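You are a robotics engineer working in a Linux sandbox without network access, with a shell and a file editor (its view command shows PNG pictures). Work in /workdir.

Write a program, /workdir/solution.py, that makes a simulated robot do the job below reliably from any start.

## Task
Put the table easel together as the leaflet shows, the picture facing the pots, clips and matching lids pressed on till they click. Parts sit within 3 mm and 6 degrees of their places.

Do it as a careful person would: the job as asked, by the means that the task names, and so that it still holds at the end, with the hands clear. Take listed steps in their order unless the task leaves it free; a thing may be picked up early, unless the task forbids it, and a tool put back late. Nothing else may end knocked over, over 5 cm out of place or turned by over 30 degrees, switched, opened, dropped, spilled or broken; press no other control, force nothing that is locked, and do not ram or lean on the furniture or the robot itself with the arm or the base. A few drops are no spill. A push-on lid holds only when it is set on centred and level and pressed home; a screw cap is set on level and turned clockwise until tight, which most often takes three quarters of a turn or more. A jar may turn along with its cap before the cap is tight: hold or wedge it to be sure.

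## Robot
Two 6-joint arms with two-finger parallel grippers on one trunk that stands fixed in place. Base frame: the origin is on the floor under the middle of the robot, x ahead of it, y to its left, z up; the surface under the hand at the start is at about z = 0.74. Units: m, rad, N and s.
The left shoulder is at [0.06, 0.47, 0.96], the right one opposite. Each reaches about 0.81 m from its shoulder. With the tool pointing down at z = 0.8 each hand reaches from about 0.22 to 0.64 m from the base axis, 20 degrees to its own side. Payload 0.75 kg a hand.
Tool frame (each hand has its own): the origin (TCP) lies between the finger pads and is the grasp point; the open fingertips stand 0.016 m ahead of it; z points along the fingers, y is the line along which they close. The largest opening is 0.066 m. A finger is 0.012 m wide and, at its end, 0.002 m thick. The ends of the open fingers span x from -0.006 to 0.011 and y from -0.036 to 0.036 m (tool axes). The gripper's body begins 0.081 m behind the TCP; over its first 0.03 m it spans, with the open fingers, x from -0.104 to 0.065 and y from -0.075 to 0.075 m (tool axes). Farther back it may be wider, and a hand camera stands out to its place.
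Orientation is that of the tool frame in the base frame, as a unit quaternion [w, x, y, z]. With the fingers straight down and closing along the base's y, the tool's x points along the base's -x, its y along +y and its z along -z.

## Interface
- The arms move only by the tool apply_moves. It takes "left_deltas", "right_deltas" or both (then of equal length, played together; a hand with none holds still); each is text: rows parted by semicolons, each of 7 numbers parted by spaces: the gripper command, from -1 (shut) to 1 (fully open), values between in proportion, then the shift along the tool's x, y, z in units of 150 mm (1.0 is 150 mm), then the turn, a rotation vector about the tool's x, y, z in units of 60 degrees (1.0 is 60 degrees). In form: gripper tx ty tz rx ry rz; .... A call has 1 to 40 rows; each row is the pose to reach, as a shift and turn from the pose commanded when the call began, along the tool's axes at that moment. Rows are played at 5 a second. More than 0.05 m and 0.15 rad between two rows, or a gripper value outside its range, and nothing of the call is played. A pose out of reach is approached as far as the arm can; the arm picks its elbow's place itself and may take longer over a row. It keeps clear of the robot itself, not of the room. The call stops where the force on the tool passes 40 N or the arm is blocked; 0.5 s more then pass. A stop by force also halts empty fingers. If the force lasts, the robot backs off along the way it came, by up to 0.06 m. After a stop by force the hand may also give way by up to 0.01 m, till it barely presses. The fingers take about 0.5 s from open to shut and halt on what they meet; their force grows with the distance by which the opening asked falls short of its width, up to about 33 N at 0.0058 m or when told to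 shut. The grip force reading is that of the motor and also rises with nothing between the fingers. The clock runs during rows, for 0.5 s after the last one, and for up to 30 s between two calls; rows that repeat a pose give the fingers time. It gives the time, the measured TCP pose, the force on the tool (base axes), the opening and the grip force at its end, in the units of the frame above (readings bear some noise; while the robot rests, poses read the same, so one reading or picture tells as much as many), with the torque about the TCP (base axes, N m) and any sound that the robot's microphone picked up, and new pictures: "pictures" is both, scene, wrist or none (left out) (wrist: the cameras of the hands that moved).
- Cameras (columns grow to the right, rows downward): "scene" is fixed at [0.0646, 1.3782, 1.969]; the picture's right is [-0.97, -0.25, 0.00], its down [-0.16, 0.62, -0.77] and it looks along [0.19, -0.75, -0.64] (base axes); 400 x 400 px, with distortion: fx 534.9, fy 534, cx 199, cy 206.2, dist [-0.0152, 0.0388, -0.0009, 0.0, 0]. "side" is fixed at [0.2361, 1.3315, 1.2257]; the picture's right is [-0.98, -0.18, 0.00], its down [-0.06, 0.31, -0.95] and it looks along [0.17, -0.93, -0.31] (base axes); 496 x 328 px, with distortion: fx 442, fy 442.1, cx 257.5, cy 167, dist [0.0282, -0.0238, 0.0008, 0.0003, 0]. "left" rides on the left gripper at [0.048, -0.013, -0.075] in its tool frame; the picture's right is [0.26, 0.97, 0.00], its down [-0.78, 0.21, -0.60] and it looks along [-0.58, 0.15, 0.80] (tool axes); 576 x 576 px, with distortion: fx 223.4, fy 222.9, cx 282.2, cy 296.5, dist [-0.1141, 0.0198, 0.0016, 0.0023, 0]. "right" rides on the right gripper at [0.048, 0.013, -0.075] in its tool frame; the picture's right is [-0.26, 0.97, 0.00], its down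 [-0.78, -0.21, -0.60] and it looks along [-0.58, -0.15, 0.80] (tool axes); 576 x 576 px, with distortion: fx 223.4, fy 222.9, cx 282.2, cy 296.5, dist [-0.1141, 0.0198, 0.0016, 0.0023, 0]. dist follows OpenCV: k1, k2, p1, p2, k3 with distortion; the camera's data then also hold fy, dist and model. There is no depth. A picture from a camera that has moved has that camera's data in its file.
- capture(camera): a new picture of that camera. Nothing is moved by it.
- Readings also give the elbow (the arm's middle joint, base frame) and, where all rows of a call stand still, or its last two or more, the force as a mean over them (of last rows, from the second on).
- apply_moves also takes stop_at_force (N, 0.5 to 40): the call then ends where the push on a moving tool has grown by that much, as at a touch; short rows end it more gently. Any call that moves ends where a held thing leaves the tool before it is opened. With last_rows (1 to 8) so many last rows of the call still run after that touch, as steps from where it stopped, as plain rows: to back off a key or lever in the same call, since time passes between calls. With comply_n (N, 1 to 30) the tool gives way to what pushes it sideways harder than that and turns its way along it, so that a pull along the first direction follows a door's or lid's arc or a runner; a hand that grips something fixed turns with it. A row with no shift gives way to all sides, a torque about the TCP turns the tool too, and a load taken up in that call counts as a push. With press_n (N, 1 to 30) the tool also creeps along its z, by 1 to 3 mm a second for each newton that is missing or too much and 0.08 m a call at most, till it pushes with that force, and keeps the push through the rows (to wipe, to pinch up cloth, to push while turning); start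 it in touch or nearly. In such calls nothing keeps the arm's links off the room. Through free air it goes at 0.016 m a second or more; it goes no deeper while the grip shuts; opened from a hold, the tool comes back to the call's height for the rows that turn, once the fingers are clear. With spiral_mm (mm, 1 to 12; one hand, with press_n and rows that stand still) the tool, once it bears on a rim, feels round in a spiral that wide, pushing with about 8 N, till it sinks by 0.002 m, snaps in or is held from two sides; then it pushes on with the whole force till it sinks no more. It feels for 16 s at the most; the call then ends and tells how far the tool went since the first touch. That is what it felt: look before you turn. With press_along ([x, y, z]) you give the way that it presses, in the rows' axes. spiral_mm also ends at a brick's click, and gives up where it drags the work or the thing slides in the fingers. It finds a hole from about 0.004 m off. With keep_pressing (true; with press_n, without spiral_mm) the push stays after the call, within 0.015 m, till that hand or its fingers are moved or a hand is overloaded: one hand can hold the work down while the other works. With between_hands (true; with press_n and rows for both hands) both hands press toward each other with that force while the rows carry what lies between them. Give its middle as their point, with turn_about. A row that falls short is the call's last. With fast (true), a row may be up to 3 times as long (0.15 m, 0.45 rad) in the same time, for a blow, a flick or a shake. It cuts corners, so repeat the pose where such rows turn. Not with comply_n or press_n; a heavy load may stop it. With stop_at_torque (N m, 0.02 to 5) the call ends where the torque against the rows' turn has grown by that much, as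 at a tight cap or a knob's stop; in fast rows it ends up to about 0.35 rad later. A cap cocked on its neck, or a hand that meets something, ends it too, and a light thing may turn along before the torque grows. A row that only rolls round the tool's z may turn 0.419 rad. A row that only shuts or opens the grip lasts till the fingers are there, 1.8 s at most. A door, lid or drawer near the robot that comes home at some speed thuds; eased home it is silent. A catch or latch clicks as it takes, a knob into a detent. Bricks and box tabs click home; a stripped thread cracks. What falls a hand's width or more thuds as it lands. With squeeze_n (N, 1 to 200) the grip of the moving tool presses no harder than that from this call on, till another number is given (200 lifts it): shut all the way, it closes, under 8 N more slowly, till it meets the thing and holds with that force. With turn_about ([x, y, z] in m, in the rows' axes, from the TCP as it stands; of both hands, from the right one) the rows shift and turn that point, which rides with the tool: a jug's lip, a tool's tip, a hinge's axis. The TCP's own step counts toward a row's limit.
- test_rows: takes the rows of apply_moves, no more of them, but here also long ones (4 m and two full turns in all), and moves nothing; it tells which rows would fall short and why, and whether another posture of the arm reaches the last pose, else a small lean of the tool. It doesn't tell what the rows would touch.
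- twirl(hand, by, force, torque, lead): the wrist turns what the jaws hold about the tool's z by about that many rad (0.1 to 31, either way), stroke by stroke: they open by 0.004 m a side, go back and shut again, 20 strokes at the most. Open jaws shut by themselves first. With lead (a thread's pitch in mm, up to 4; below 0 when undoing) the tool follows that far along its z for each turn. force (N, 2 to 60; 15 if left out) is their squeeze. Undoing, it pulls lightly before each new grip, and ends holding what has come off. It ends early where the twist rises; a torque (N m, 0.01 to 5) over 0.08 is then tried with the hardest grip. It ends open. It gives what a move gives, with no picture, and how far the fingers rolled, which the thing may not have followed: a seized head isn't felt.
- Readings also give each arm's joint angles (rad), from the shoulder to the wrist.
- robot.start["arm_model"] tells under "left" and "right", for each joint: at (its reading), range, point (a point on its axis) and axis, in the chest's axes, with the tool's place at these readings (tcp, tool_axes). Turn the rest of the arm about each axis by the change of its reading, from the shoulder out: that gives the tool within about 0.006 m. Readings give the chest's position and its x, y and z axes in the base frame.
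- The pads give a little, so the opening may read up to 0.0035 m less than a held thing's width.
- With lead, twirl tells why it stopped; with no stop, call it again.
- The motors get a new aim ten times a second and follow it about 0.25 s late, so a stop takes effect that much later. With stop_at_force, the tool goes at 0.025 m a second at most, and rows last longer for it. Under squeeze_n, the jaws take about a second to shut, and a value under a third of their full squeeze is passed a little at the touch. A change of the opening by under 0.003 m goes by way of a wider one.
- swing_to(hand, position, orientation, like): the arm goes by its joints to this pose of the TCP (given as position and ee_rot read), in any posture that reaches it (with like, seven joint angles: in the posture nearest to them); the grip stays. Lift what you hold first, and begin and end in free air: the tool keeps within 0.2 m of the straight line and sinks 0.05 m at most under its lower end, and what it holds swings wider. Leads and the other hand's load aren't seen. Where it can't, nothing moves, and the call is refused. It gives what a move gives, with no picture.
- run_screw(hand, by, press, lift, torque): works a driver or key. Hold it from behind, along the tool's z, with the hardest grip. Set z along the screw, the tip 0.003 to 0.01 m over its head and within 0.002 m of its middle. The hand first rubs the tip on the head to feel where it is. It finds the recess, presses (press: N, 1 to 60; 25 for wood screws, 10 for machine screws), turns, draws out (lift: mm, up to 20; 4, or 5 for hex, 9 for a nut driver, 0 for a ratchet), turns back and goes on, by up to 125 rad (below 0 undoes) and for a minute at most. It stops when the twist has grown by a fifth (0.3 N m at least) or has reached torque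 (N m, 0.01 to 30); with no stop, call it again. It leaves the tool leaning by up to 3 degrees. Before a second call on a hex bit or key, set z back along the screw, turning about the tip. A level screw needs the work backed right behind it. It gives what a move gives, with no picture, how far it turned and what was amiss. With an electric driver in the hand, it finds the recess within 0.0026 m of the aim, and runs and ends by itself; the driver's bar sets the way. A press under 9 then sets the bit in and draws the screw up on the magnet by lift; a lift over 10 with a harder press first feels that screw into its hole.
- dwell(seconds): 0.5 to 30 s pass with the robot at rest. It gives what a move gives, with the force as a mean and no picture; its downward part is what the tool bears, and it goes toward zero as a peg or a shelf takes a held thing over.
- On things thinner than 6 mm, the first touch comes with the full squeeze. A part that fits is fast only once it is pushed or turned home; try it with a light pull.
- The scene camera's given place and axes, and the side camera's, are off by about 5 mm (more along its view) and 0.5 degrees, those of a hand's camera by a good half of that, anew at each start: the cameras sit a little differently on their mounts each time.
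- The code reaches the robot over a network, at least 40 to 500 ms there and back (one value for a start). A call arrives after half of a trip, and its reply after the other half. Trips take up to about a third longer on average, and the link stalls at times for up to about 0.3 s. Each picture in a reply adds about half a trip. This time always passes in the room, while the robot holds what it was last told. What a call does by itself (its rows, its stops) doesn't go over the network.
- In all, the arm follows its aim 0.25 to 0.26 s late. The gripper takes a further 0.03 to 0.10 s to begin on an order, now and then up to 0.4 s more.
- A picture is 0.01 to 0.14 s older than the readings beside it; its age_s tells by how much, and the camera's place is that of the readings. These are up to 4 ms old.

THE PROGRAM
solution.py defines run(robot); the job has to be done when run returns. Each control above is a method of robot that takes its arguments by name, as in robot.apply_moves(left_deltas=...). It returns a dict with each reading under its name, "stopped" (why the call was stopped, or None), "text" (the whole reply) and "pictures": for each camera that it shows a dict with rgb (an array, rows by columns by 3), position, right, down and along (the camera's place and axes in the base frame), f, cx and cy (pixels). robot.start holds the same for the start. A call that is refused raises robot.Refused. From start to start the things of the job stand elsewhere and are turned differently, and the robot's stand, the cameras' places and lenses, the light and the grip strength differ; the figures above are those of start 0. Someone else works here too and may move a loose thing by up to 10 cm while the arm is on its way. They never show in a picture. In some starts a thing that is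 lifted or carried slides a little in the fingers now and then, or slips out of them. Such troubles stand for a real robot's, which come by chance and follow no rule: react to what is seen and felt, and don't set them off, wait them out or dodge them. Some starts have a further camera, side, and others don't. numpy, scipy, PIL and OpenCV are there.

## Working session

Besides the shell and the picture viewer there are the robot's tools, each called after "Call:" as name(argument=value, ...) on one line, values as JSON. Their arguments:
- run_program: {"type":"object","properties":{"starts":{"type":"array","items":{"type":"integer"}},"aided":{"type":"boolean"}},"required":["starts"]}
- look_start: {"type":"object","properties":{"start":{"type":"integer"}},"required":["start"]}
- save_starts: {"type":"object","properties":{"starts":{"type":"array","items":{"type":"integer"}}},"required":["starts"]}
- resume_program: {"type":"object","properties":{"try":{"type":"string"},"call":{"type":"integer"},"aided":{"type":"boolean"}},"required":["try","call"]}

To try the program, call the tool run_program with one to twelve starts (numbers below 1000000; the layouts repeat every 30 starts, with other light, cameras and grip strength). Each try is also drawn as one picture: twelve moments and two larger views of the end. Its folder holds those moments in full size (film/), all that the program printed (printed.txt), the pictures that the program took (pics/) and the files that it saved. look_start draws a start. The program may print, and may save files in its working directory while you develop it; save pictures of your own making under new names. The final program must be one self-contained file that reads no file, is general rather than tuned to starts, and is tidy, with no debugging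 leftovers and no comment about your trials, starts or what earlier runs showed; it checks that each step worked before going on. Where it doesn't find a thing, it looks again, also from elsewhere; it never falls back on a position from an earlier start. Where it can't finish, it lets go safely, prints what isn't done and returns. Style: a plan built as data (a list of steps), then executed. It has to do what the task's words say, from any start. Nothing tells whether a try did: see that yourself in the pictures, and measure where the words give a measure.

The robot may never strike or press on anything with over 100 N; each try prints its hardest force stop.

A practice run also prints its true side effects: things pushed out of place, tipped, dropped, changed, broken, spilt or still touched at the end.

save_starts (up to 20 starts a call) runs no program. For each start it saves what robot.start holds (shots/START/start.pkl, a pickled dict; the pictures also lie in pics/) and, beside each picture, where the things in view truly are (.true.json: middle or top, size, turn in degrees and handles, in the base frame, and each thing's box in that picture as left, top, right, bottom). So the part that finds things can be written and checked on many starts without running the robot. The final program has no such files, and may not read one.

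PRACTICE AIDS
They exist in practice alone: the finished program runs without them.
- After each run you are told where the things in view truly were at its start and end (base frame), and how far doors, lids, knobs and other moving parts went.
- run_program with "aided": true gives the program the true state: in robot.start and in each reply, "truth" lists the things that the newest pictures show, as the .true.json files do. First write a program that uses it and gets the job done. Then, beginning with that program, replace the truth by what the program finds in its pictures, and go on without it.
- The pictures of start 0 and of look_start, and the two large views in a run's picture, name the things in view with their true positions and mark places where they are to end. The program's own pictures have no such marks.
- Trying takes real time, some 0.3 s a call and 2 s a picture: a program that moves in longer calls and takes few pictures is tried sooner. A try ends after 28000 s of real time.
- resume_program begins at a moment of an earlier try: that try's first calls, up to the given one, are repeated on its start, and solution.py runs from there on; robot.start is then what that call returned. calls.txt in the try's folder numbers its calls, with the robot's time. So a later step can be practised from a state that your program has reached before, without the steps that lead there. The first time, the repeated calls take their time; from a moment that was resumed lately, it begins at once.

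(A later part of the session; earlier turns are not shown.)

```bash
cd /workdir; cat src/l_job.py src/i_scene.py
```

```text
# ---------------------------------------------------------------- the job

def between_poses(poses, count):
    """A smooth way along some poses."""
    track = np.c_[poses[:, :2, 3], np.unwrap(yaw_of(poses))]
    fine = np.array([np.interp(np.linspace(0, len(poses) - 1, count), np.arange(len(poses)), column) for column in track.T]).T
    mirrored = np.vstack([2 * fine[0] - fine[:0:-1], fine, 2 * fine[-1] - fine[-2::-1]])
    x, y, yaw = gaussian_filter1d(mirrored, 0.7 * count / len(poses), axis=0)[count - 1:2 * count - 1].T
    return pose(np.c_[x, y, np.full(count, TABLE)], np.outer(yaw, Z))


class Job(Hands):
    """Carries the plan out."""

    def __init__(self, robot):
        super().__init__(robot)
        self.stubborn, self.setbacks = set(), 0

    def slide_base(self, way):
        """Pinches the base and slides it as far along a way as one grip allows."""
        riders = [thing for thing in self.things if thing.carrier is self.base]
        way, options = between_poses(way, 2 * len(way) - 1), []
        solids = [self.solids(self.base, *riders) + [solid for thing in riders for solid in thing.boxes(T @ thing.relative)] for T in way]
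        for arm in [arm for arm in self.arms if not arm.load]:
            worst = np.minimum.accumulate([self.holds(arm, BASE, T, Z * 0, around)[0] for T, around in zip(way, solids)])
            counts = (worst > 0.002).sum(0)
            worth = counts * np.where(BASE.fitting, 1, 0.4) + np.where(worst > 0.002, worst, 1).min(0) * 100 - 3 * BASE.grips[:, 2, 2]
            number = np.where(counts > 1, worth, -9).argmax()
            options.append((worth[number] * (counts[number] > 1), arm.side, arm, number, counts[number]))
        _, _, arm, number, count = max(options)
        if count < 2:
            raise Trouble('no hand can slide the base')
        print('  slide', arm.name, BASE.fitting[number], count, 'of', len(way))  # DEV
        self.park(arm.partner)
        self.grasp(arm, self.base, number)
        arm.follow(arm.solve(way[1:count] @ inv(self.base.relative)))
        self.release(arm)
        self.base.T = level(self.base.T)
        if self.compare([self.look(arm)], sd=spread(8, 5))[self.base] < 0.6:
            raise Lost(self.base, 'is not where it was slid to')

    def place_base(self, steps):
        """Slides the base to where the arms can do the steps, first clearing its way."""
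        for _ in range(10):
            sites = Sites(self, steps)
            way, obstacles = sites.best()
            print('  base', self.base.T[:2, 3].round(2), round(yaw_of(self.base.T) / DEG), '->', way[-1][:2, 3].round(2), round(yaw_of(way[-1]) / DEG), [t.kind.name for t in obstacles])  # DEV
            for thing in obstacles:
                self.put_aside(thing, [solid for T in way for solid in self.base.boxes(T)] + sites.built(way[-1], len(steps)))
            if not set(obstacles) & self.stubborn:
                if len(way) == 1:
                    return
                self.slide_base(way)

    def put_aside(self, thing, shun):
        """Sets a thing down elsewhere, clear of some solids; if that can't be done, it counts as stubborn."""
        relay = Relay(self, thing.kind)
        try:
            for _ in range(3):
                leg = relay.plan([thing], relay.on_table(thing, 30, shun) or [relay.start(thing)])
                self.carry_out(leg)
                if leg.last:
                    return self.set_down(leg.arm, leg.T)
        except Stuck:
            self.stubborn.add(thing)

    def carry_out(self, leg):
        """Takes the thing and, unless this is the last leg, brings it to its station."""
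        print('  leg', leg.thing.kind.name, leg.thing.T[:3, 3].round(2), leg.arm.name, (apply(leg.thing.kind.grips[leg.grip], PINCH[None])[0] / MM).round(), 'lean %.0f' % (np.arccos(-leg.thing.kind.grips[leg.grip][2, 2]) / DEG), 'variant', leg.variant, leg.T[:3, 3].round(2), leg.last, leg.taker)  # DEV
        if not leg.arm.load:
            self.grasp(leg.arm, leg.thing, leg.grip, leg.variant)
            self.lift(leg.arm, way_out(leg.thing))
        if leg.taker:
            self.hand_over(leg.arm, leg.T, *leg.taker)
        elif not leg.last:
            self.set_down(leg.arm, leg.T)

    def fit(self, step):
        """Brings a part to its place, over as many legs as it takes."""
        for _ in range(5):
            relay, T = Relay(self, step.kind, 0.5 * self.setbacks), self.base.T @ step.give() @ step.entry
            loose = [thing for thing in self.all(step.kind) if thing.carrier is None]
            over_base = [thing for thing in loose if distances(np.r_[thing.middle[:2], TABLE], self.base.boxes()[0]) < 0.001]
            things = [arm.load for arm in self.arms if arm.load] or over_base or loose
            if not things:
                raise Lost(Thing(step.kind, T), 'is nowhere to be seen')
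            goal = relay.station(self.solids(*things), T, way_in(step, T))
            goal.costs += np.where(np.tile(step.kind.fitting, 2), [3 * step.failed_holds.count(hold) for hold in relay.holds], np.inf)
            leg = relay.plan(things, [goal])
            self.carry_out(leg)
            if leg.last:
                return Insertion(self, leg.arm, step, step.entry @ inv(T) @ leg.T).run()
        raise Trouble(f'the {step.name} does not get to its place')

    def verify(self, step):
        """Measures how a step's part has come to lie, if need be from elsewhere, and notes whether that is its place."""
        part, parts = step.part, [other.part for other in [*step.on, step]]
        for attempt in range(3):
            if attempt:
                self.peer(part.middle, part.kind.shape.radius / 2)
            views, fits = [self.look(arm) for arm in self.arms], []
            for part.relative in (step.home(), part.relative):
                fits.append((self.compare(views, parts)[part], len(fits), part.relative))
                if fits[-1][0] > 0.85:
                    break
            quality, _, part.relative = max(fits)
            print('    left', *[(other.error() / spread(1, 1)).round(1) for other in [*step.on, step]], [round(fit[0], 2) for fit in fits])  # DEV
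            step.done = quality > 0.55 and (step.within(5, 10) if step.clicks else step.within(2.7, 5.8))
            if step.done:
                return
        if quality < 0.55:
            raise Lost(step.undo(), 'is not in its place')

    def do(self, step):
        """Fits a part. If it is off its place it is fitted anew, but a small error is not chased for ever."""
        print(step.name)  # DEV
        if step.part is None:
            self.fit(step)
        self.verify(step)
        if not step.done and not (step.refits > 1 and step.within(5, 10)):
            step.refits += 1
            step.undo()
            raise Trouble(f'the {step.name} is not quite in its place')
        self.ck(step.name)  # DEV

    def push_back(self, step):
        """With shut fingers, pushes the foot of the picture back until it lies against the sides."""
        spot = self.base.T @ step.place @ at(0, -3, 32)
        turns = np.array(list(itertools.product(range(-50, 51, 25), range(100, 141, 10), range(0, 360, 30)))) * DEG
        tools = spot @ spin(Z, turns[:, 0]) @ spin(X, -turns[:, 1]) @ spin(Z, turns[:, 2]) @ pose(-PINCH - Z * 0.0065)
        way, options = spot[:3, 1], []
        for arm in self.arms:
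            ease, q = arm.ease(np.array([shifted(tools, -way * 0.02), tools]))
            space = np.minimum(self.space(arm, q[0], self.solids(), 0), self.space(arm, q[1], self.solids(step.part), 0))
            merits = np.minimum(np.minimum(ease.min(0), 0.02), space) + 0.005 * tools[:, :3, 2] @ way
            options.append((merits.max(), arm.side, arm, tools[merits.argmax()]))
        merit, _, arm, tool = max(options)
        print('  push', arm.name, merit, tool[:3, 2] @ way)  # DEV
        if merit < 0.008:
            raise Trouble(f'no hand reaches the foot of the {step.name}')
        arm.opening, tool = 0, inv(self.base.T) @ tool
        self.approach(arm, shifted(self.base.T @ tool, -way * 0.02))
        if self.compare([self.look(arm)], [side.part for side in step.on])[self.base] < 0.6:
            raise Lost(self.base, 'cannot be made out')
        arm.press(shifted(self.base.T @ tool, np.outer(np.arange(-16, 3, 2) * MM, way)), way, np.linspace(-4, 2, 10).clip(0))
        print('  pushed', (inv(self.base.T @ tool) @ arm.T)[:3, 3] @ tool[:3, :3].T / MM)  # DEV
        arm.line(shifted(self.base.T @ tool, -way * 0.025))
        arm.opening, step.part.relative = OPEN, shifted(step.place, X * step.error()[0])

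    def look_over(self, steps):
        """Sets the picture right if pressing the clips on has levered its foot forward, and sees that every part is still there."""
        picture = next(step for step in steps if step.kind is PICTURE)
        if picture.error()[1] < -2 * MM:
            self.push_back(picture)
        unseen = [step for step in steps if step.kind not in POTS.values()]
        for _ in range(4):
            if unseen and self.peer(np.mean([step.part.middle for step in unseen], 0), 0.1):
                quality = self.compare([self.look(arm) for arm in self.arms], [step.part for step in unseen])
                print('    over', *[f'{step.name} {quality[step.part]:.2f} {(step.error()[:3] / MM).round(1)}' for step in unseen], sep='\n      ')  # DEV
                unseen = [step for step in unseen if quality[step.part] < 0.5 or not step.within(3, 6)]
        for step in unseen:
            step.done = False

    def recover(self, trouble, steps):
        """Gets the hands clear after something went wrong, and finds out again where things are if need be."""
        try:
            for arm in self.arms:
                self.check_grip(arm)
        except Lost as lost:
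            print(lost)
            trouble = lost
        for arm in self.arms:
            self.back_off(arm)
        if isinstance(trouble, Lost):
            self.search(trouble.thing)
        elif isinstance(trouble, Stuck):
            self.make_room(trouble.thing, steps)
        elif self.setbacks % 3 == 1:
            self.take_stock(self.sweep())

    def make_room(self, thing, steps):
        """By turns: takes a closer look at a thing that no hand can move, moves the easel, and clears its neighbour away."""
        neighbours = [other for other in self.all(RAIL, CLIP, *POTS.values(), *LIDS.values()) if other.carrier is None and other is not thing]
        gaps = [clearance(apply(thing.T, thing.kind.skin)[None], 0, other.boxes(), 0.08)[0] for other in neighbours]
        if self.setbacks % 3 == 0 and thing.carrier is None:
            self.search(thing)
        elif self.setbacks % 3 == 2 and thing.carrier is None and min(gaps, default=1) < 0.08:
            self.put_aside(neighbours[np.argmin(gaps)], [(pose(thing.middle), Z * 0.01, thing.kind.shape.radius + 0.08)])
        else:
            self.place_base(steps)

    def attempt(self, task, subject, steps):
        """Does a task, again and again until it has worked. False if it never does."""
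        for self.setbacks in range(9):
            try:
                task(subject)
                return True
            except (Trouble, self.robot.Refused) as trouble:
                print(trouble)
                self.ck('trouble')  # DEV
                try:
                    self.recover(trouble, steps)
                except (Trouble, self.robot.Refused) as more:
                    print(more)
                self.unknown = []
        return False

    def work(self, steps):
        """Places the base, does the steps in their order and looks the easel over; it stops at a task that can't be done."""
        tasks = [(self.place_base, steps), *[(self.do, step) for step in steps], (self.look_over, steps)]
        return all(self.attempt(task, subject, steps) for task, subject in tasks)

    def prepare(self):
        """Finds everything and returns the plan, or None."""
        for _ in range(3):
            try:
                self.survey()
                return leaflet_steps(self.wells)
            except (Trouble, self.robot.Refused) as trouble:
                print(trouble)

    def let_go(self):
        """Sets down whatever is still held and takes the hands away."""
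        for arm in self.arms * 2:
            try:
                if arm.load:
                    relay = Relay(self, arm.load.kind)
                    leg = relay.plan([arm.load], relay.on_table(arm.load, 40))
                    self.set_down(arm, leg.T)
                self.park(arm)
            except (Trouble, self.robot.Refused) as trouble:
                print(trouble)


def run(robot):
    job = Job(robot)
    steps = job.prepare()
    if steps is None:
        print('Nothing is done: the parts could not be made out.')
        return
    job.work(steps)
    job.let_go()
    left = [step.name for step in steps if not step.done]
    print('Not done: ' + ', '.join(left) if left else 'The easel is put together.')
# ---------------------------------------------------------------- knowing where things are

SWEEP = [((0.55, -0.42, 1.04), 10, 20, 0), ((0.52, -0.22, 1.0), 100, 25, -30), ((0.5, -0.16, 1.06), 10, 25, 0),
         ((0.42, -0.05, 1.0), 45, 25, 75), ((0.33, -0.08, 1.06), 10, 5, 0), ((0.3, -0.06, 0.99), 10, 38, -70),
         ((0.36, -0.24, 0.99), 60, 40, 10), ((0.33, -0.45, 1.06), 0, 5, 0)]
UNSEEN = [box(200, 1100, -800, 800, 0, 915), box(690, 1100, -500, 500, 0, 1005)]
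INVENTORY = [[LEAFLET, SIDE, SIDE], [BLOCK, PICTURE], [RAIL, RAIL, REST, *POTS.values(), *LIDS.values(), CLIP, CLIP]]
FIXTURES = (LEAFLET, BLOCK, REST)


class Scene(Room):
    """The room as the hand cameras show it."""

    def look(self, arm):
        return arm.look(arm.partner)

    def blockers(self, *without):
        return blockers_of(thing for thing in self.things if thing not in without)

    def on_table(self, points):
        i, j = np.moveaxis(np.clip(np.rint((points - GRID[0, 0])[..., :2] / CELL).astype(int), 0, np.subtract(self.table.shape, 1)), -1, 0)
        return self.table[i, j]

    def overview(self, arm, number):
        place, heading, lean, roll = SWEEP[number]
        return arm.solve(aimed(np.multiply(place, [1, -arm.side, 1]), -arm.side * heading, lean, -arm.side * roll))

    def park(self, arm):
        if not arm.load and abs(arm.q - self.overview(arm, -1)).max() > 0.1:
            self.travel(arm, self.overview(arm, -1))

    def sweep(self):
        """Pictures of the whole table from both hands, which end parked."""
        views = []
        self.park(self.arms[1])
        for arm in self.arms:
            arm.opening = arm.opening if arm.load else OPEN
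            for q in [self.overview(arm, number) for number in range(len(SWEEP)) if not arm.load]:
                if self.space(arm, q[None], self.solids(), OPEN)[0] > MARGIN and self.visit(arm, [q]):
                    views.append(self.look(arm))
        return views

    def peer(self, place, size=0.04):
        """Brings a free hand to where it has a good view of a place, from a side chosen by chance. Returns its arm, if it did."""
        side = unit(RANDOM.normal(size=3) * [1, 1, 0] + Z * 1.5)
        arm = max(self.arms, key=lambda arm: arm.side * place[1] + RANDOM.normal() * 0.06 - bool(arm.load))
        self.park(arm.partner)
        arm.opening = OPEN
        points = place + np.insert(circle(0, 0, size, 8), 2, 0.02, axis=1)
        if self.visit(arm, self.viewpoints(arm, points, size + np.array([0.17, 0.24, 0.33]), liking=lambda sight: sight @ side)):
            return arm

    def glance(self, places, size=0.04):
        arms = (self.peer(place, size) for place in places)
        return [self.look(arm) for arm in arms if arm]

    def survey(self):
        """Calibrates the arms and finds everything."""
        self.unknown = UNSEEN
        for arm in self.arms:
            arm.swing(self.overview(arm, -1))
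        views = self.sweep()
        for arm in self.arms:
            own = [view for view in views if view.arm is arm]
            arm.find_camera(own)
            arm.find_blue(own)
        for _ in range(3):
            if self.calibrate([view.arm.place(view) for view in views]):
                break
            views += self.glance([(x, y, TABLE) for x in (0.4, 0.55) for y in (-0.12, 0, 0.12)])
        else:
            raise Trouble('the base was not found')
        self.table = Evidence(views).table()
        self.read_rings(views)
        self.take_stock(views)

    def calibrate(self, views):
        """Finds the base, and fits both arms to how their pictures show it. False if too few do."""
        def sightings(T, sd):
            found = [Sighting(view, BASE, match([view], [(BASE, T)], sd) @ T, sd) for view in views]
            return [sighting.weigh(spread(0.7, 0.12)) for sighting in found if sighting.quality > 0.78 and sighting.count > 60]

        def misfits(x):
            calibration = dict(zip(self.arms, x.reshape(-1)[6:].reshape(2, -1)))
            return [seen.misfit(seen.view.arm.camera(seen.view.q, calibration[seen.view.arm]), nudge(T, x[0])) for seen in good]

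        for _, guess in Evidence(views, area=Evidence(views).table()).guesses(BASE)[:3]:
            good, T = max([(sightings(T, spread([25, 25, 12], 3.5)), T) for T in ways_round(BASE, guess)], key=lambda found: len(found[0]))
            if min(sum(seen.view.arm is arm for seen in good) for arm in self.arms) >= 3:
                for again in (True, False):
                    x = adjust(np.r_[spread([50, 50, 0.01], [0.01, 0.01, 10]), CALIBRATION_SPREAD, CALIBRATION_SPREAD].reshape(-1, 6), misfits)
                    T = nudge(T, x[0])
                    for arm, calibration in zip(self.arms, x[1:].reshape(2, -1)):
                        arm.calibration = calibration
                    views = [view.arm.place(view) for view in views]
                    good = sightings(T, spread(3, 0.6)) if again else good
                self.base = Thing(BASE, T)
                self.things = [self.base]
                return True
        return False

    def read_rings(self, views):
        """Which colour the ring round each well has."""
        ring = lambda x: np.insert(circle(x, -67.5, 25), 2, 20, axis=1) * MM
        agreement = lambda order: sum(painted(views, colour, self.base.T, ring(x), Z) for colour, x in zip(order, WELLS))
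        self.wells = dict(zip(max(itertools.permutations(PAINTS), key=agreement), WELLS))

    def confirm(self, thing, views, sd):
        """Whether the pictures show a thing about where it is thought to be; if so, its pose is brought up to date."""
        blockers = self.blockers(thing)
        views = clearest(views, thing.kind, thing.T, blockers)
        T, quality, _ = locate(views, thing.kind, thing.T, sd, blockers) if views else (thing.T, 0, 0)
        if quality > 0.55:
            thing.T = T
        return quality > 0.55

    def gone(self, thing, views):
        """Whether the pictures show a thing's place well, but not the thing."""
        views = [view for view in views if len(view.outline(thing.kind.shape, thing.T, self.blockers(thing))[0]) > 40]
        return bool(views) and not self.confirm(thing, views, spread(4, 2))

    def take_stock(self, views, lost=()):
        """Checks the loose things against the pictures and searches for those that are missing, if need be from elsewhere."""
        lost = [*lost, *[thing for thing in self.things if thing.carrier is None and thing is not self.base and self.gone(thing, views)]]
        self.things = [thing for thing in self.things if thing not in lost]
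        for attempt in range(4):
            if attempt:
                views = views[-16:] + self.glance(self.hiding_places(views, lost))
            missing = []
            for kinds in INVENTORY:
                evidence = Evidence(views, self.things, self.table)
                for number, kind in enumerate(kinds):
                    if len(self.all(kind)) <= kinds[:number].count(kind):
                        found = evidence.find(kind)
                        (self.things if found else missing).append(found or kind)
            if not set(missing) - set(FIXTURES if attempt else ()):
                break
            self.unknown = UNSEEN if set(missing) & {LEAFLET, SIDE, PICTURE} else self.unknown
        self.things += [thing for thing in lost if thing.kind in FIXTURES and thing.kind in missing]
        self.unknown = []
        self.ground(views)

    def search(self, lost):
        """Looks for a thing, beginning round where it was last seen, and keeping clear of where it may be."""
        riders = [thing for thing in self.things if thing.carrier is lost]
        place, radius = lost.middle * [1, 1, 0] + Z * TABLE, lost.kind.shape.radius
        height = 0.2 if riders else 0.02 + lost.kind.shape.high[2]
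        self.unknown = [(pose(place), Z * height, radius + 0.1)]
        views = self.glance([place] * 3, radius)
        if lost is not self.base:
            return self.take_stock(views, [lost])
        found = Evidence(views, [thing for thing in self.things if thing not in [lost, *riders]], self.table).find(BASE, riders)
        lost.T = level(found.T) if found else lost.T
        self.unknown = []
        self.take_stock(views)

    def ground(self, views):
        """Fits once more, as standing on the table, the boards that nothing else bears."""
        for thing in self.all(SIDE, RAIL, PICTURE):
            T, middle = thing.T, np.r_[thing.middle[:2], TABLE + 0.005]
            if thing.carrier is None and min(distances(middle, bearer.boxes()[0]) for bearer in self.all(BASE, BLOCK, REST)) > 0.02:
                thing.T = shifted(T, Z * (TABLE - apply(T, thing.kind.skin)[:, 2].min()))
                if not self.confirm(thing, views, spread([7, 7, 0.5], 1)):
                    thing.T = T

    def hiding_places(self, views, lost, count=5):
        """Where things were lost, and where the pictures show the least of the bare table."""
        gaps = cv2.blur((1 - Evidence(views, self.things, self.table).of('blue', 0)) * self.table, (9, 9))
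        for thing in self.things:
            gaps[distances(GRID + Z * 0.005, thing.boxes()[0]) < 0.012] = 0
        gaps *= np.min([norm(GRID - arm.shoulder, axis=2) for arm in self.arms], 0) < 0.76
        places = [thing.middle * [1, 1, 0] + Z * TABLE for thing in lost[:2]]
        while len(places) < count:
            places.append(GRID.reshape(-1, 3)[(gaps * RANDOM.uniform(0.5, 1, gaps.shape)).argmax()])
            gaps[norm(GRID - places[-1], axis=2) < 0.08] = 0
        return sorted(places, key=lambda place: place[1])
```

```bash
cd /workdir; cat paper.py; cat dev.py; cat devrun.py; cat mk.sh; cat ed.py; cat build.py; cat why.py
```

```text
"""dry run of the planning on saved scenes: no robot, no pictures"""
from dev import *
import sys,time,core
ROUTES='-r' in sys.argv
class PaperArm(Arm):
    def follow(s,path,tendency=0,lead=0): s.q=path[-1].copy(); s.clicks=1
    def fingers(s,opening,**k): s.opening=min(opening,OPEN); s.width=opening or s.want-.001
    def settle(s): pass
class Paper(Job):
    def ck(s,l):
        if l=='trouble' and not hasattr(s,'saved'): s.saved=1; c=copy.copy(s); s.__class__=Job; [setattr(a,'__class__',Arm) for a in s.arms]; save(s,'stuck/%s.pkl'%n.replace('/','_')); s.__class__=Paper; [setattr(a,'__class__',PaperArm) for a in s.arms]
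    def look(s,arm): return None
    def confirm(s,*a): return True
    def inspect(s,arm): pass
    def compare(s,views,bearers=(),sd=None): return {t:1 for t in s.things}
    def grasp(s,arm,thing,number,variant=0):
        arm.want=thing.kind.widths[number]; arm.width=min(arm.want+thing.kind.gapes[variant],OPEN); super().grasp(arm,thing,number,variant)
    def route(s,arm,goal): return super().route(arm,goal) if ROUTES else np.array([arm.q,goal])
    def viewpoints(s,*a,**k): return super().viewpoints(*a,**k) if ROUTES else []
    def search(s,lost): pass
    def sweep(s): return []
    def take_stock(s,*a): pass
Insertion.say=lambda *a:None
for n in [a for a in sys.argv[1:] if a[0]!='-']:
    t=time.time(); print('=====',n)
    j=restore(f'scenes/{n}.pkl' if n.isdigit() else n,cls=Paper); j.robot.Refused=KeyError; j.stubborn=set(); j.setbacks=0
    for a in j.arms: a.__class__=PaperArm; a.clicks=0; a.drift=np.zeros(6)
    steps=j.steps=leaflet_steps(j.wells); j.work(steps); print('#####',n,'not done',[s.name for s in steps if not s.done],'%.0fs'%(time.time()-t),flush=True)
"""development helpers: saving / restoring the program's state"""
import pickle,types,core,numpy as np
from core import *
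KINDS={k.name:k for k in [BASE,SIDE,RAIL,PICTURE,CLIP,BLOCK,REST,LEAFLET,*POTS.values(),*LIDS.values()]}
class P(pickle.Pickler):
    def __init__(s,f,robot): super().__init__(f); s.robot=robot
    def persistent_id(s,o):
        if isinstance(o,Kind): return 'k'+o.name
        if o is s.robot: return 'robot'
class U(pickle.Unpickler):
    def __init__(s,f,robot): super().__init__(f); s.robot=robot
    def persistent_load(s,i): return s.robot if i=='robot' else KINDS[i[1:]]
def save(job,name):
    with open(name,'wb') as f: P(f,job.robot).dump(job)
def restore(name,robot=None,cls=None):
    job=U(open(name,'rb'),robot or types.SimpleNamespace()).load()
    if cls: job.__class__=cls
    job.arms[0].partner,job.arms[1].partner=job.arms[::-1]
    return job
def view_of(job,png,width=.0659,other_q=None):
    import json
    P=json.load(open(png[:-4]+'.json')); P['rgb']=cv2.imread(png)[...,::-1].copy(); arm=job.arms['left' in png.split('/')[-1]]; o=job.arms[arm is job.arms[0]]
    v=View(P); v.arm=arm; v.q=arm.joints(arm.given_camera(P)@inv(arm.given_mount)); v.hands=[(arm,v.q,width),(o,o.q if other_q is None else other_q,o.width)]
    return arm.place(v)
def views_of(job,d):
    import glob
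    return [view_of(job,f) for f in sorted(glob.glob(d+'/pics/*.png')) if '/000_' not in f]

class Log:
    """robot proxy: counts calls, keeps replies"""
    def __init__(s,robot,n=0): s.robot,s.n,s.start,s.Refused,s.rows=robot,n,robot.start,robot.Refused,[]
    def __getattr__(s,name):
        f=getattr(s.robot,name)
        def g(**k):
            r=f(**k); s.n+=1; s.last=r
            if name!='capture' and (r.get('stopped') or 'heard' in r['text'] or 'sound' in r['text']): print('   #%d'%s.n,name,'stopped:',r.get('stopped'),[l for l in r['text'].split('\n') if 'sound' in l or 'heard' in l])
            return r
        return g
def fmt(t): return '[%5.1f %5.1f %5.1f |%5.1f %5.1f %5.1f]'%(*(t[:3]/MM),*(t[3:]/DEG))
def overlay(job,views,name,things=None,w=576):
    from off import draw
    ims=[]
    for v in views:
        im=np.ascontiguousarray(255*(v.rgb[...,::-1]/255.)**.8).astype(np.uint8); k=w/576; im=cv2.resize(im,None,fx=k,fy=k,interpolation=cv2.INTER_CUBIC)
        for t in things or job.things:
            for u in v.outline(t.kind.shape,t.T,job.blockers(t),4)[1]: cv2.circle(im,tuple(np.round(((u+.5)*k-.5)*4).astype(int)),3,(255,0,255),-1,cv2.LINE_AA,2)
        ims.append(im)
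    cv2.imwrite(name,np.hstack(ims))
class Dev(Job):
    verbose=True
    def ck(s,label): save(s,'ck_%03d_%s.pkl'%(s.robot.n,label.replace(' ','_')))
    def compare(s,views,bearers=(),*a,**k):
        ts=[s.base,*bearers,*[a.load for a in s.arms if a.load]]; b={t:t.relative.copy() for t in ts}; tr={v.arm:v.arm.T for v in views}
        if s.verbose: save_views(s,views,'cmp_%03d.pkl'%s.robot.n)
        q=super().compare(views,bearers,*a,**k)
        if s.verbose: overlay(s,views,'o_%03d.jpg'%s.robot.n)
        if s.verbose>1:
            print('  #%d compare'%s.robot.n,*['%s%s'%(a.name[0],fmt(twist_to(T,a.T))) for a,T in tr.items()])
            for t in ts: print('      %-10s q %.2f'%(t.kind.name,q[t]),fmt(twist_to(b[t],t.relative)))
        return q
    def confirm(s,thing,views,sd):
        T=thing.T; r=super().confirm(thing,views,sd)
        if s.verbose and len(views)==1:
            print('  #%d confirm'%s.robot.n,thing.kind.name,r,fmt(twist_to(T,thing.T))); overlay(s,views,'o_%03d.jpg'%s.robot.n)
        return r
def save_views(job,views,name):
    job._views=[(copy.copy(v),cv2.imencode('.png',v.rgb)[1]) for v in views]
    for v,_ in job._views: v.rgb=v.free=None
    save(job,name); del job._views
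def load_views(name):
    job=restore(name,cls=Job); V=[]
    for v,png in job._views:
        v.rgb=cv2.imdecode(png,1); v.free=np.ones(v.rgb.shape[:2],np.uint8); V.append(v.arm.place(v))
    return job,V
def resume(path,robot,cls=None):
    import glob,os
    f=glob.glob('/workdir/runs/'+path+'*')[0]; job=restore(f,Log(robot,int(os.path.basename(f).split('_')[1])),cls or Dev)
    for a in job.arms:
        if not hasattr(a,'drift'): a.drift=np.zeros(6)
        a.clicks=0
    return job
def zoom(job,views,things,name='/workdir/v/a.png',w=560,pad=14,show=None):
    ims=[]
    for v in views:
        P=np.vstack([v.outline(t.kind.shape,t.T,job.blockers(t),3)[1] for t in things]+[np.zeros((0,2))])
        if not len(P): continue
        lo=np.maximum(P.min(0)-pad,0).astype(int); s=int((P.max(0)+pad-lo).max()); k=w/s
        im=cv2.resize(np.ascontiguousarray(255*(v.rgb[lo[1]:lo[1]+s,lo[0]:lo[0]+s,::-1]/255.)**.7).astype(np.uint8),None,fx=k,fy=k,interpolation=cv2.INTER_CUBIC)
        for t in show or job.things:
            for u in v.outline(t.kind.shape,t.T,job.blockers(t),4)[1]: cv2.circle(im,tuple(np.round(((u-lo+.5)*k-.5)*4).astype(int)),4,(255,0,255),-1,cv2.LINE_AA,2)
        ims.append(im)
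    from mont import mont
    mont(ims,name,min(len(ims),3))

def fresh_steps(job):
    old=job.steps; job.steps=leaflet_steps(job.wells)
    for a,b in zip(old,job.steps): b.part,b.done=a.part,a.done
    return job.steps

def main(robot,path=None,only=()):
    import traceback,time,contextlib,re
    with open('log.txt','w',buffering=1) as f, contextlib.redirect_stdout(f):
        job=resume(path,robot) if path else Dev(Log(robot))
        try:
            if not path:
                job.survey(); job.steps=leaflet_steps(job.wells); job.ck('survey')
            else: fresh_steps(job)
            if path:
                all(job.attempt(job.do,s,job.steps) for s in job.steps if not s.done and (not only or any(o in s.name for o in only))) and not only and job.attempt(job.look_over,job.steps,job.steps)
            else: job.work(job.steps)
            job.let_go()
            print('END not done:',[s.name for s in job.steps if not s.done],'cpu %.0f'%time.process_time())
        except Exception:
            print('\n'.join('END '+l for l in traceback.format_exc().split('\n')[-5:])); job.ck('crash')
    last=None
    for l in open('log.txt'):
        if re.match('the |no |not |END|.*Refused|.*stopped: [^N]',l) and l!=last: print(l.rstrip()[:150]); last=l
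def pic_of(run,call):
    import glob
    caps=[int(l.split()[0]) for l in open('/workdir/runs/%s/calls.txt'%run) if 'capture' in l]
    return [f for f in sorted(glob.glob('/workdir/runs/%s/pics/*.png'%run)) if '/000_' not in f][caps.index(call)]
import sys; sys.path.insert(0,'/workdir')
from dev import *
def run(robot): main(robot)
#!/bin/bash
# mk.sh run_start/ck_NNN [only...]
p=$1; shift; o=""; for x in "$@"; do o="$o'$x',"; done
printf "import sys; sys.path.insert(0,'/workdir')\nfrom dev import *\ndef run(robot): main(robot,'$p',($o))\n" > /workdir/solution.py
def rep(f,a,b,n=1):
    p='/workdir/src/'+f+'.py' if '.' not in f else '/workdir/'+f; s=open(p).read()
    assert s.count(a)>=1,(f,a)
    assert n==0 or s.count(a)==n,(f,a,s.count(a))
    open(p,'w').write(s.replace(a,b))
def between(f,a,b,new):
    p='/workdir/src/'+f+'.py'; s=open(p).read(); i=s.index(a); k=s.index(b,i+1) if b else len(s)
    open(p,'w').write(s[:i]+new+s[k:])
import glob,sys,re
def source(skip=()): return ''.join(open(f).read() for f in sorted(glob.glob('/workdir/src/*.py')) if not any(s in f for s in skip))
def clean(s):
    s=''.join(l for l in s.splitlines(True) if '# DEV' not in l).replace('job.steps = ','')
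    s=re.sub(r'\n\n\n+(?=    )','\n\n',s)
    return re.sub(r'\n\n\n\n+','\n\n\n',s).rstrip()+'\n'
if __name__=='__main__':
    open('/workdir/core.py','w').write(source())
    if len(sys.argv)>1: open('/workdir/solution.py','w').write(clean(source()))
from dev import *
import sys,glob
j=restore(glob.glob(sys.argv[1]+'*')[0],cls=Job); st=[s for s in j.steps if not s.done][0]; k=KINDS[sys.argv[2]] if len(sys.argv)>2 else st.kind; T=j.base.T@st.entry
P=apply(k.grips,PINCH[None])[:,0]; lean=np.arccos(-k.grips[:,2,2].clip(-1,1))/DEG
def show(m,label):
    out={}
    for s,g in zip(*np.nonzero(m>0)): out.setdefault((tuple((P[g]/MM).round().astype(int).tolist()),round(k.widths[g]*1e3),bool(k.fitting[g])),{}).setdefault(int(round(lean[g])),[]).append(m[s,g])
    print('  ',label,'none' if not out else '')
    for key,v in out.items(): print('      ',key,' '.join('%d:%.0f'%(a,max(b)*1e3) for a,b in sorted(v.items())))
print('step',st.name)
for th in [t for t in j.all(k) if t.carrier is None]:
    for a in j.arms:
        m=j.holds(a,k,th.T,way_out(th),j.solids(th),askew=True); show(m,'%s take %s'%(a.name,th.T[:3,3].round(2)))
        if (m<=0).all():
            show(j.holds(a,k,th.T,way_out(th),[TABLE_TOP],askew=True),'  ...with only the table')
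            print('       blocked by',[o.kind.name for o in j.things if o is not th and (j.holds(a,k,th.T,way_out(th),j.solids(th,o),askew=True)>0).any()])
if k is st.kind:
  for a in j.arms: show(j.holds(a,k,T,way_in(st,T),j.solids(),k.fitting),a.name+' give')
```

```bash
cd /workdir; for s in 3 4 5 9; do echo == $s; tail -32 runs/036_start$s/log.txt; done
```

```text
== 3
    down   [[0.6, 0.0, 2.1]] [-0.2  0.3  0.1] [-6.2 -7.7  9.2] []
    ease   [[-0.2, -1.4, 2.9]] [ 0.3 -0.2  0.2] [-7.2 -9.1  1.6] []
    left [-0.2  0.2 -1.5  0.6 -0.8  0. ] [-1.  -0.4  0.4  0.7  0.3  0. ] [np.float64(0.75), np.float64(0.75)]
brown lid
  leg brown lid [ 0.6  -0.47  0.74] right [0. 0. 8.] lean 0 variant 17 [ 0.33 -0.2   0.78] True None
  #417 confirm brown lid True [  0.3  -0.2  -0.3 | -0.4   0.1  -0.0]
  #419 confirm brown lid True [  0.2   0.1  -0.4 | -0.0   0.1  -0.0]
  width 0.043
    look   [[0.5, -0.4, 23.9]] [ 0.   0.9 -0.1] [0.8 2.  4.9] [0.91 0.72 0.71]
    line   [[-3.5, -0.8, 24.4]] [ 0.4 -5.   0.2] [10.7  9.1 -5.2] []
    close  [[-4.1, -0.6, 21.2]] [ 0.2 -5.1 -0.1] [3.2 1.6 6.3] []
    close  [[-4.4, -0.7, 15.1]] [ 0.1 -5.1 -0.1] [1.5 1.3 6. ] []
   #433 apply_moves stopped: None ['heard: snap']
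    in     [[1.4, 1.5, 1.4]] [ 0.3 -0.4  0.2] [-8.4 -8.   6.7] []
    look   [[1.7, 0.6, 1.4]] [-0.1 -0.8  0.1] [-8.4 -8.   6.7] [0.91 0.3  0.76]
    down   [[1.4, 1.5, 1.4]] [-0.1 -0.5 -0. ] [-2.8 -1.7  9.9] []
    ease   [[1.1, 1.4, 1.5]] [-0.1 -0.5  0.1] [-4.7 -5.2  5.5] []
    left [ 1.   1.4 -0.   1.3  2.1 -0. ] [ 0.2  0.1  0.3 -0.6  0.4 -0. ] [np.float64(0.73), np.float64(0.73)]
  push right 0.019083357661750986 0.6427876096865395
  pushed [-3.335999    1.01296563 -0.44279726]
    over
      left side 0.69 [ 0.2  0.  -0.4]
      right side 0.67 [ 0.5  0.8 -0.1]
      top rail 0.91 [ 0.9  0.1 -0.4]
      lower rail 0.88 [0.2 0.3 0.2]
      picture 0.91 [-1.4  0.2  0.1]
      left clip 0.82 [-0.6  0.6  0.3]
      right clip 0.85 [-0.9  0.5 -0.6]
      yellow lid 0.65 [0.3 0.6 0.5]
      red lid 0.65 [-0.4 -0.6  0.1]
      brown lid 0.74 [0.9 0.2 0.2]
END not done: [] cpu 164
== 4
    down   [[1.2, -0.2, 0.6]] [ 0.  -0.   0.1] [-12.4 -16.1   7.6] []
    ease   [[-0.0, -0.1, 0.5]] [ 0.1 -0.   0.1] [-3.8 -4.2  8. ] []
    left [ 0.6  1.4 -0.4  1.3 -0.3  0. ] [ 0.2  1.1  0.2  0.4 -0.1 -0. ] [np.float64(0.81), np.float64(0.82)]
brown lid
  leg brown lid [ 0.27 -0.23  0.74] right [0. 0. 8.] lean 10 variant 12 [ 0.49 -0.06  0.78] True None
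  #386 confirm brown lid True [  0.5   0.5   0.4 |  0.2   0.4  -0.2]
  #388 confirm brown lid True [  0.3  -0.2  -0.4 |  0.1   0.4   0.0]
  width 0.043
    look   [[0.8, 0.6, 23.1]] [ 0.2 -0.9 -0.3] [-18.9 -18.    0.2] [0.82 0.74 0.8 ]
    line   [[-3.9, 0.2, 22.0]] [-0.1 -5.1 -0.2] [-23.9 -22.4  -0.4] []
    close  [[-4.2, 0.4, 19.5]] [ 0.  -5.1  0.1] [-21.2 -19.7   1.6] []
    close  [[-5.4, 0.6, 14.5]] [ 0.1 -4.9 -0.3] [-18.4 -18.1   1.4] []
   #401 apply_moves stopped: None ['heard: snap']
    in     [[0.4, -0.8, 1.8]] [-0.1  0.1 -0.2] [21.7 20.7  0. ] []
    look   [[0.7, -1.1, 1.8]] [ 0.1 -1.9 -0.1] [21.7 20.7  0. ] [0.87 0.69 0.74]
    down   [[0.4, -0.6, 0.9]] [ 0.1 -0.1  0. ] [-2.5 -1.9 10.2] []
    ease   [[-0.2, -0.6, 1.3]] [ 0.  -0.2  0. ] [-21.8 -20.2   5.8] []
    left [ 0.4 -0.1  0.  -1.4 -1.2 -0. ] [ 0.4  0.5  0.3 -0.   0.3 -0. ] [np.float64(0.75), np.float64(0.74)]
  push left 0.011974883353188257 0.6040227735550548
  pushed [ 0.56989226 -0.23243081 -0.34536953]
    over
      left side 0.75 [-0.1  0.8  1.4]
      right side 0.82 [0.  0.5 0.1]
      top rail 0.95 [-0.5 -0.3  0.5]
      lower rail 0.83 [-0.6  0.6  0.3]
      picture 0.90 [ 0.1 -0.   0.4]
      left clip 0.84 [-0.3 -0.6 -0.2]
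      right clip 0.86 [-0.2 -0.1  0.1]
      yellow lid 0.79 [0.9 0.4 0.3]
      red lid 0.75 [ 0.5  1.  -0. ]
      brown lid 0.76 [0.6 0.7 0.3]
END not done: [] cpu 162
== 5
    in     [[-0.1, 0.3, 1.6]] [ 0.2 -0.2  0.1] [ -9.7 -19.5   6.1] []
    look   [[0.3, 0.8, 1.3]] [-0.1 -0.4  0. ] [ -9.7 -19.5   6.1] [0.93 0.   0.69]
    down   [[0.2, 0.6, 1.3]] [-0.  -0.   0.1] [-3.7 -5.5 10.6] []
    ease   [[0.1, 0.4, 1.5]] [ 0.1 -0.   0.1] [ 8.6 17.3  3.3] []
    left [ 0.8  1.1 -0.9  0.7 -1.3 -0. ] [-0.5  0.9  0.3  0.1 -0.8  0. ] [np.float64(0.73), np.float64(0.74)]
brown lid
  leg brown lid [ 0.28 -0.23  0.74] right [0. 0. 8.] lean 0 variant 4 [ 0.35 -0.06  0.78] True None
  #369 confirm brown lid True [  2.0   0.7  -2.4 |  2.6  -2.2   0.0]
  #371 confirm brown lid True [  0.1   0.1  -0.2 | -0.1   0.1   0.0]
  width 0.0423
    look   [[-2.5, -1.5, 23.7]] [-0.5 -0.4  0. ] [-11.5 -15.1   1. ] [0.93 0.73 0.77]
    line   [[-5.3, -0.6, 22.9]] [-0.  -4.9  0.3] [-12.2 -16.1   0.9] []
    close  [[-4.9, 0.4, 18.7]] [-0.  -4.9 -0.1] [3.5 3.9 5.3] []
    close  [[-5.8, -0.1, 14.7]] [ 0.1 -5.1 -0.2] [-11.7 -15.8   3.2] []
   #385 apply_moves stopped: None ['heard: snap']
    in     [[-0.1, 1.0, 1.8]] [-0.  -0.2 -0. ] [10.9 14.8 -3.5] []
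    look   [[-0.7, 0.6, 1.2]] [-0.6  0.2  0. ] [10.9 14.8 -3.5] [0.93 0.   0.66]
    down   [[-0.3, 1.0, 1.6]] [-0.2 -0.1 -0. ] [ -7.  -10.7   7.9] []
    ease   [[-0.4, 1.0, 1.7]] [ 0.1  0.1 -0.2] [ -7.6 -11.4   5.1] []
    left [-0.2  0.7 -0.8  0.3 -0.6 -0. ] [ 0.4  0.9  0.2  0.1  0.3 -0. ] [np.float64(0.7), np.float64(0.7)]
    over
      left side 0.81 [-0.5  0.2 -0.5]
      right side 0.67 [-0.2  0.2  0.3]
      top rail 0.84 [-0.1  0.   0.6]
      lower rail 0.81 [-0.4  0.7  0.1]
      picture 0.92 [ 0.2 -1.8  0.5]
      left clip 0.80 [ 0.2  0.1 -0.1]
      right clip 0.88 [ 0.1  0.2 -0.2]
      yellow lid 0.71 [ 0.2  0.1 -0.2]
      red lid 0.81 [-0.5  0.3  0.2]
      brown lid 0.65 [-0.9  1.  -0. ]
END not done: [] cpu 159
== 9
    left [-2.   1.   0.6  1.4  1.5  0. ] [-0.6  0.5  0.1 -0.7  0.1  0. ] [np.float64(0.79), np.float64(0.79)]
brown lid
  leg brown lid [ 0.52 -0.36  0.74] right [0. 0. 8.] lean 20 variant 14 [ 0.53 -0.07  0.78] True None
  #365 confirm brown lid True [ -0.6   0.8  -0.7 |  0.1   0.2  -0.0]
  #367 confirm brown lid True [ -0.2   0.1   0.4 |  0.1   0.1  -0.0]
  width 0.0423
    look   [[-3.9, 0.0, 24.4]] [-0.1  1.6 -0.2] [-17.  -14.6   2.4] [0.95 0.72 0.77]
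    line   [[-5.1, 0.5, 24.1]] [ 0.1 -4.9 -0.2] [-23.  -19.9   1.4] []
    close  [[-5.2, 0.8, 17.1]] [-0.  -5.1 -0.2] [-9.4 -8.4  1.9] []
    close  [[-4.9, -0.6, 13.5]] [-0.1 -5.   0. ] [26.1 20.  -4.6] []
   #380 apply_moves stopped: None ['heard: snap']
    in     [[0.1, 0.6, 1.0]] [ 0.2 -0.4  0.1] [19.7 15.5 -1.5] []
    look   [[-0.7, -0.5, 0.8]] [0.7 0.6 0.1] [19.7 15.5 -1.5] [0.94 0.   0.67]
    down   [[0.2, -0.3, 1.1]] [-0.   0.2  0. ] [-19.1 -14.2   7. ] []
    ease   [[-0.4, 0.6, 1.3]] [ 0.3 -0.   0.2] [-21.2 -18.1   2. ] []
    left [-0.1  0.2 -0.4 -0.8  1.6 -0. ] [ 0.3  0.8  0.3  0.1 -0.1  0. ] [np.float64(0.75), np.float64(0.77)]
  push left 0.0168147019900764 0.6040227735550545
  pushed [-0.29246163 -1.22537563 -0.53309779]
    over
      left side 0.49 [-0.2  1.9 -0.7]
      right side 0.80 [0.2 0.6 0.2]
      top rail 0.84 [-0.1  1.   0.2]
      lower rail 0.86 [-0.3  1.5 -0.2]
      picture 0.84 [0.3 0.6 0.8]
      left clip 0.88 [ 0.9  0.2 -0.6]
      right clip 0.77 [ 0.8  0.5 -0. ]
      yellow lid 0.60 [-0.2  0.8  0.3]
      red lid 0.76 [-0.3  1.   0.1]
      brown lid 0.70 [0.1 0.6 0.2]
    over
      left side 0.72 [ 0.2  1.  -0.8]
END not done: [] cpu 133
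```

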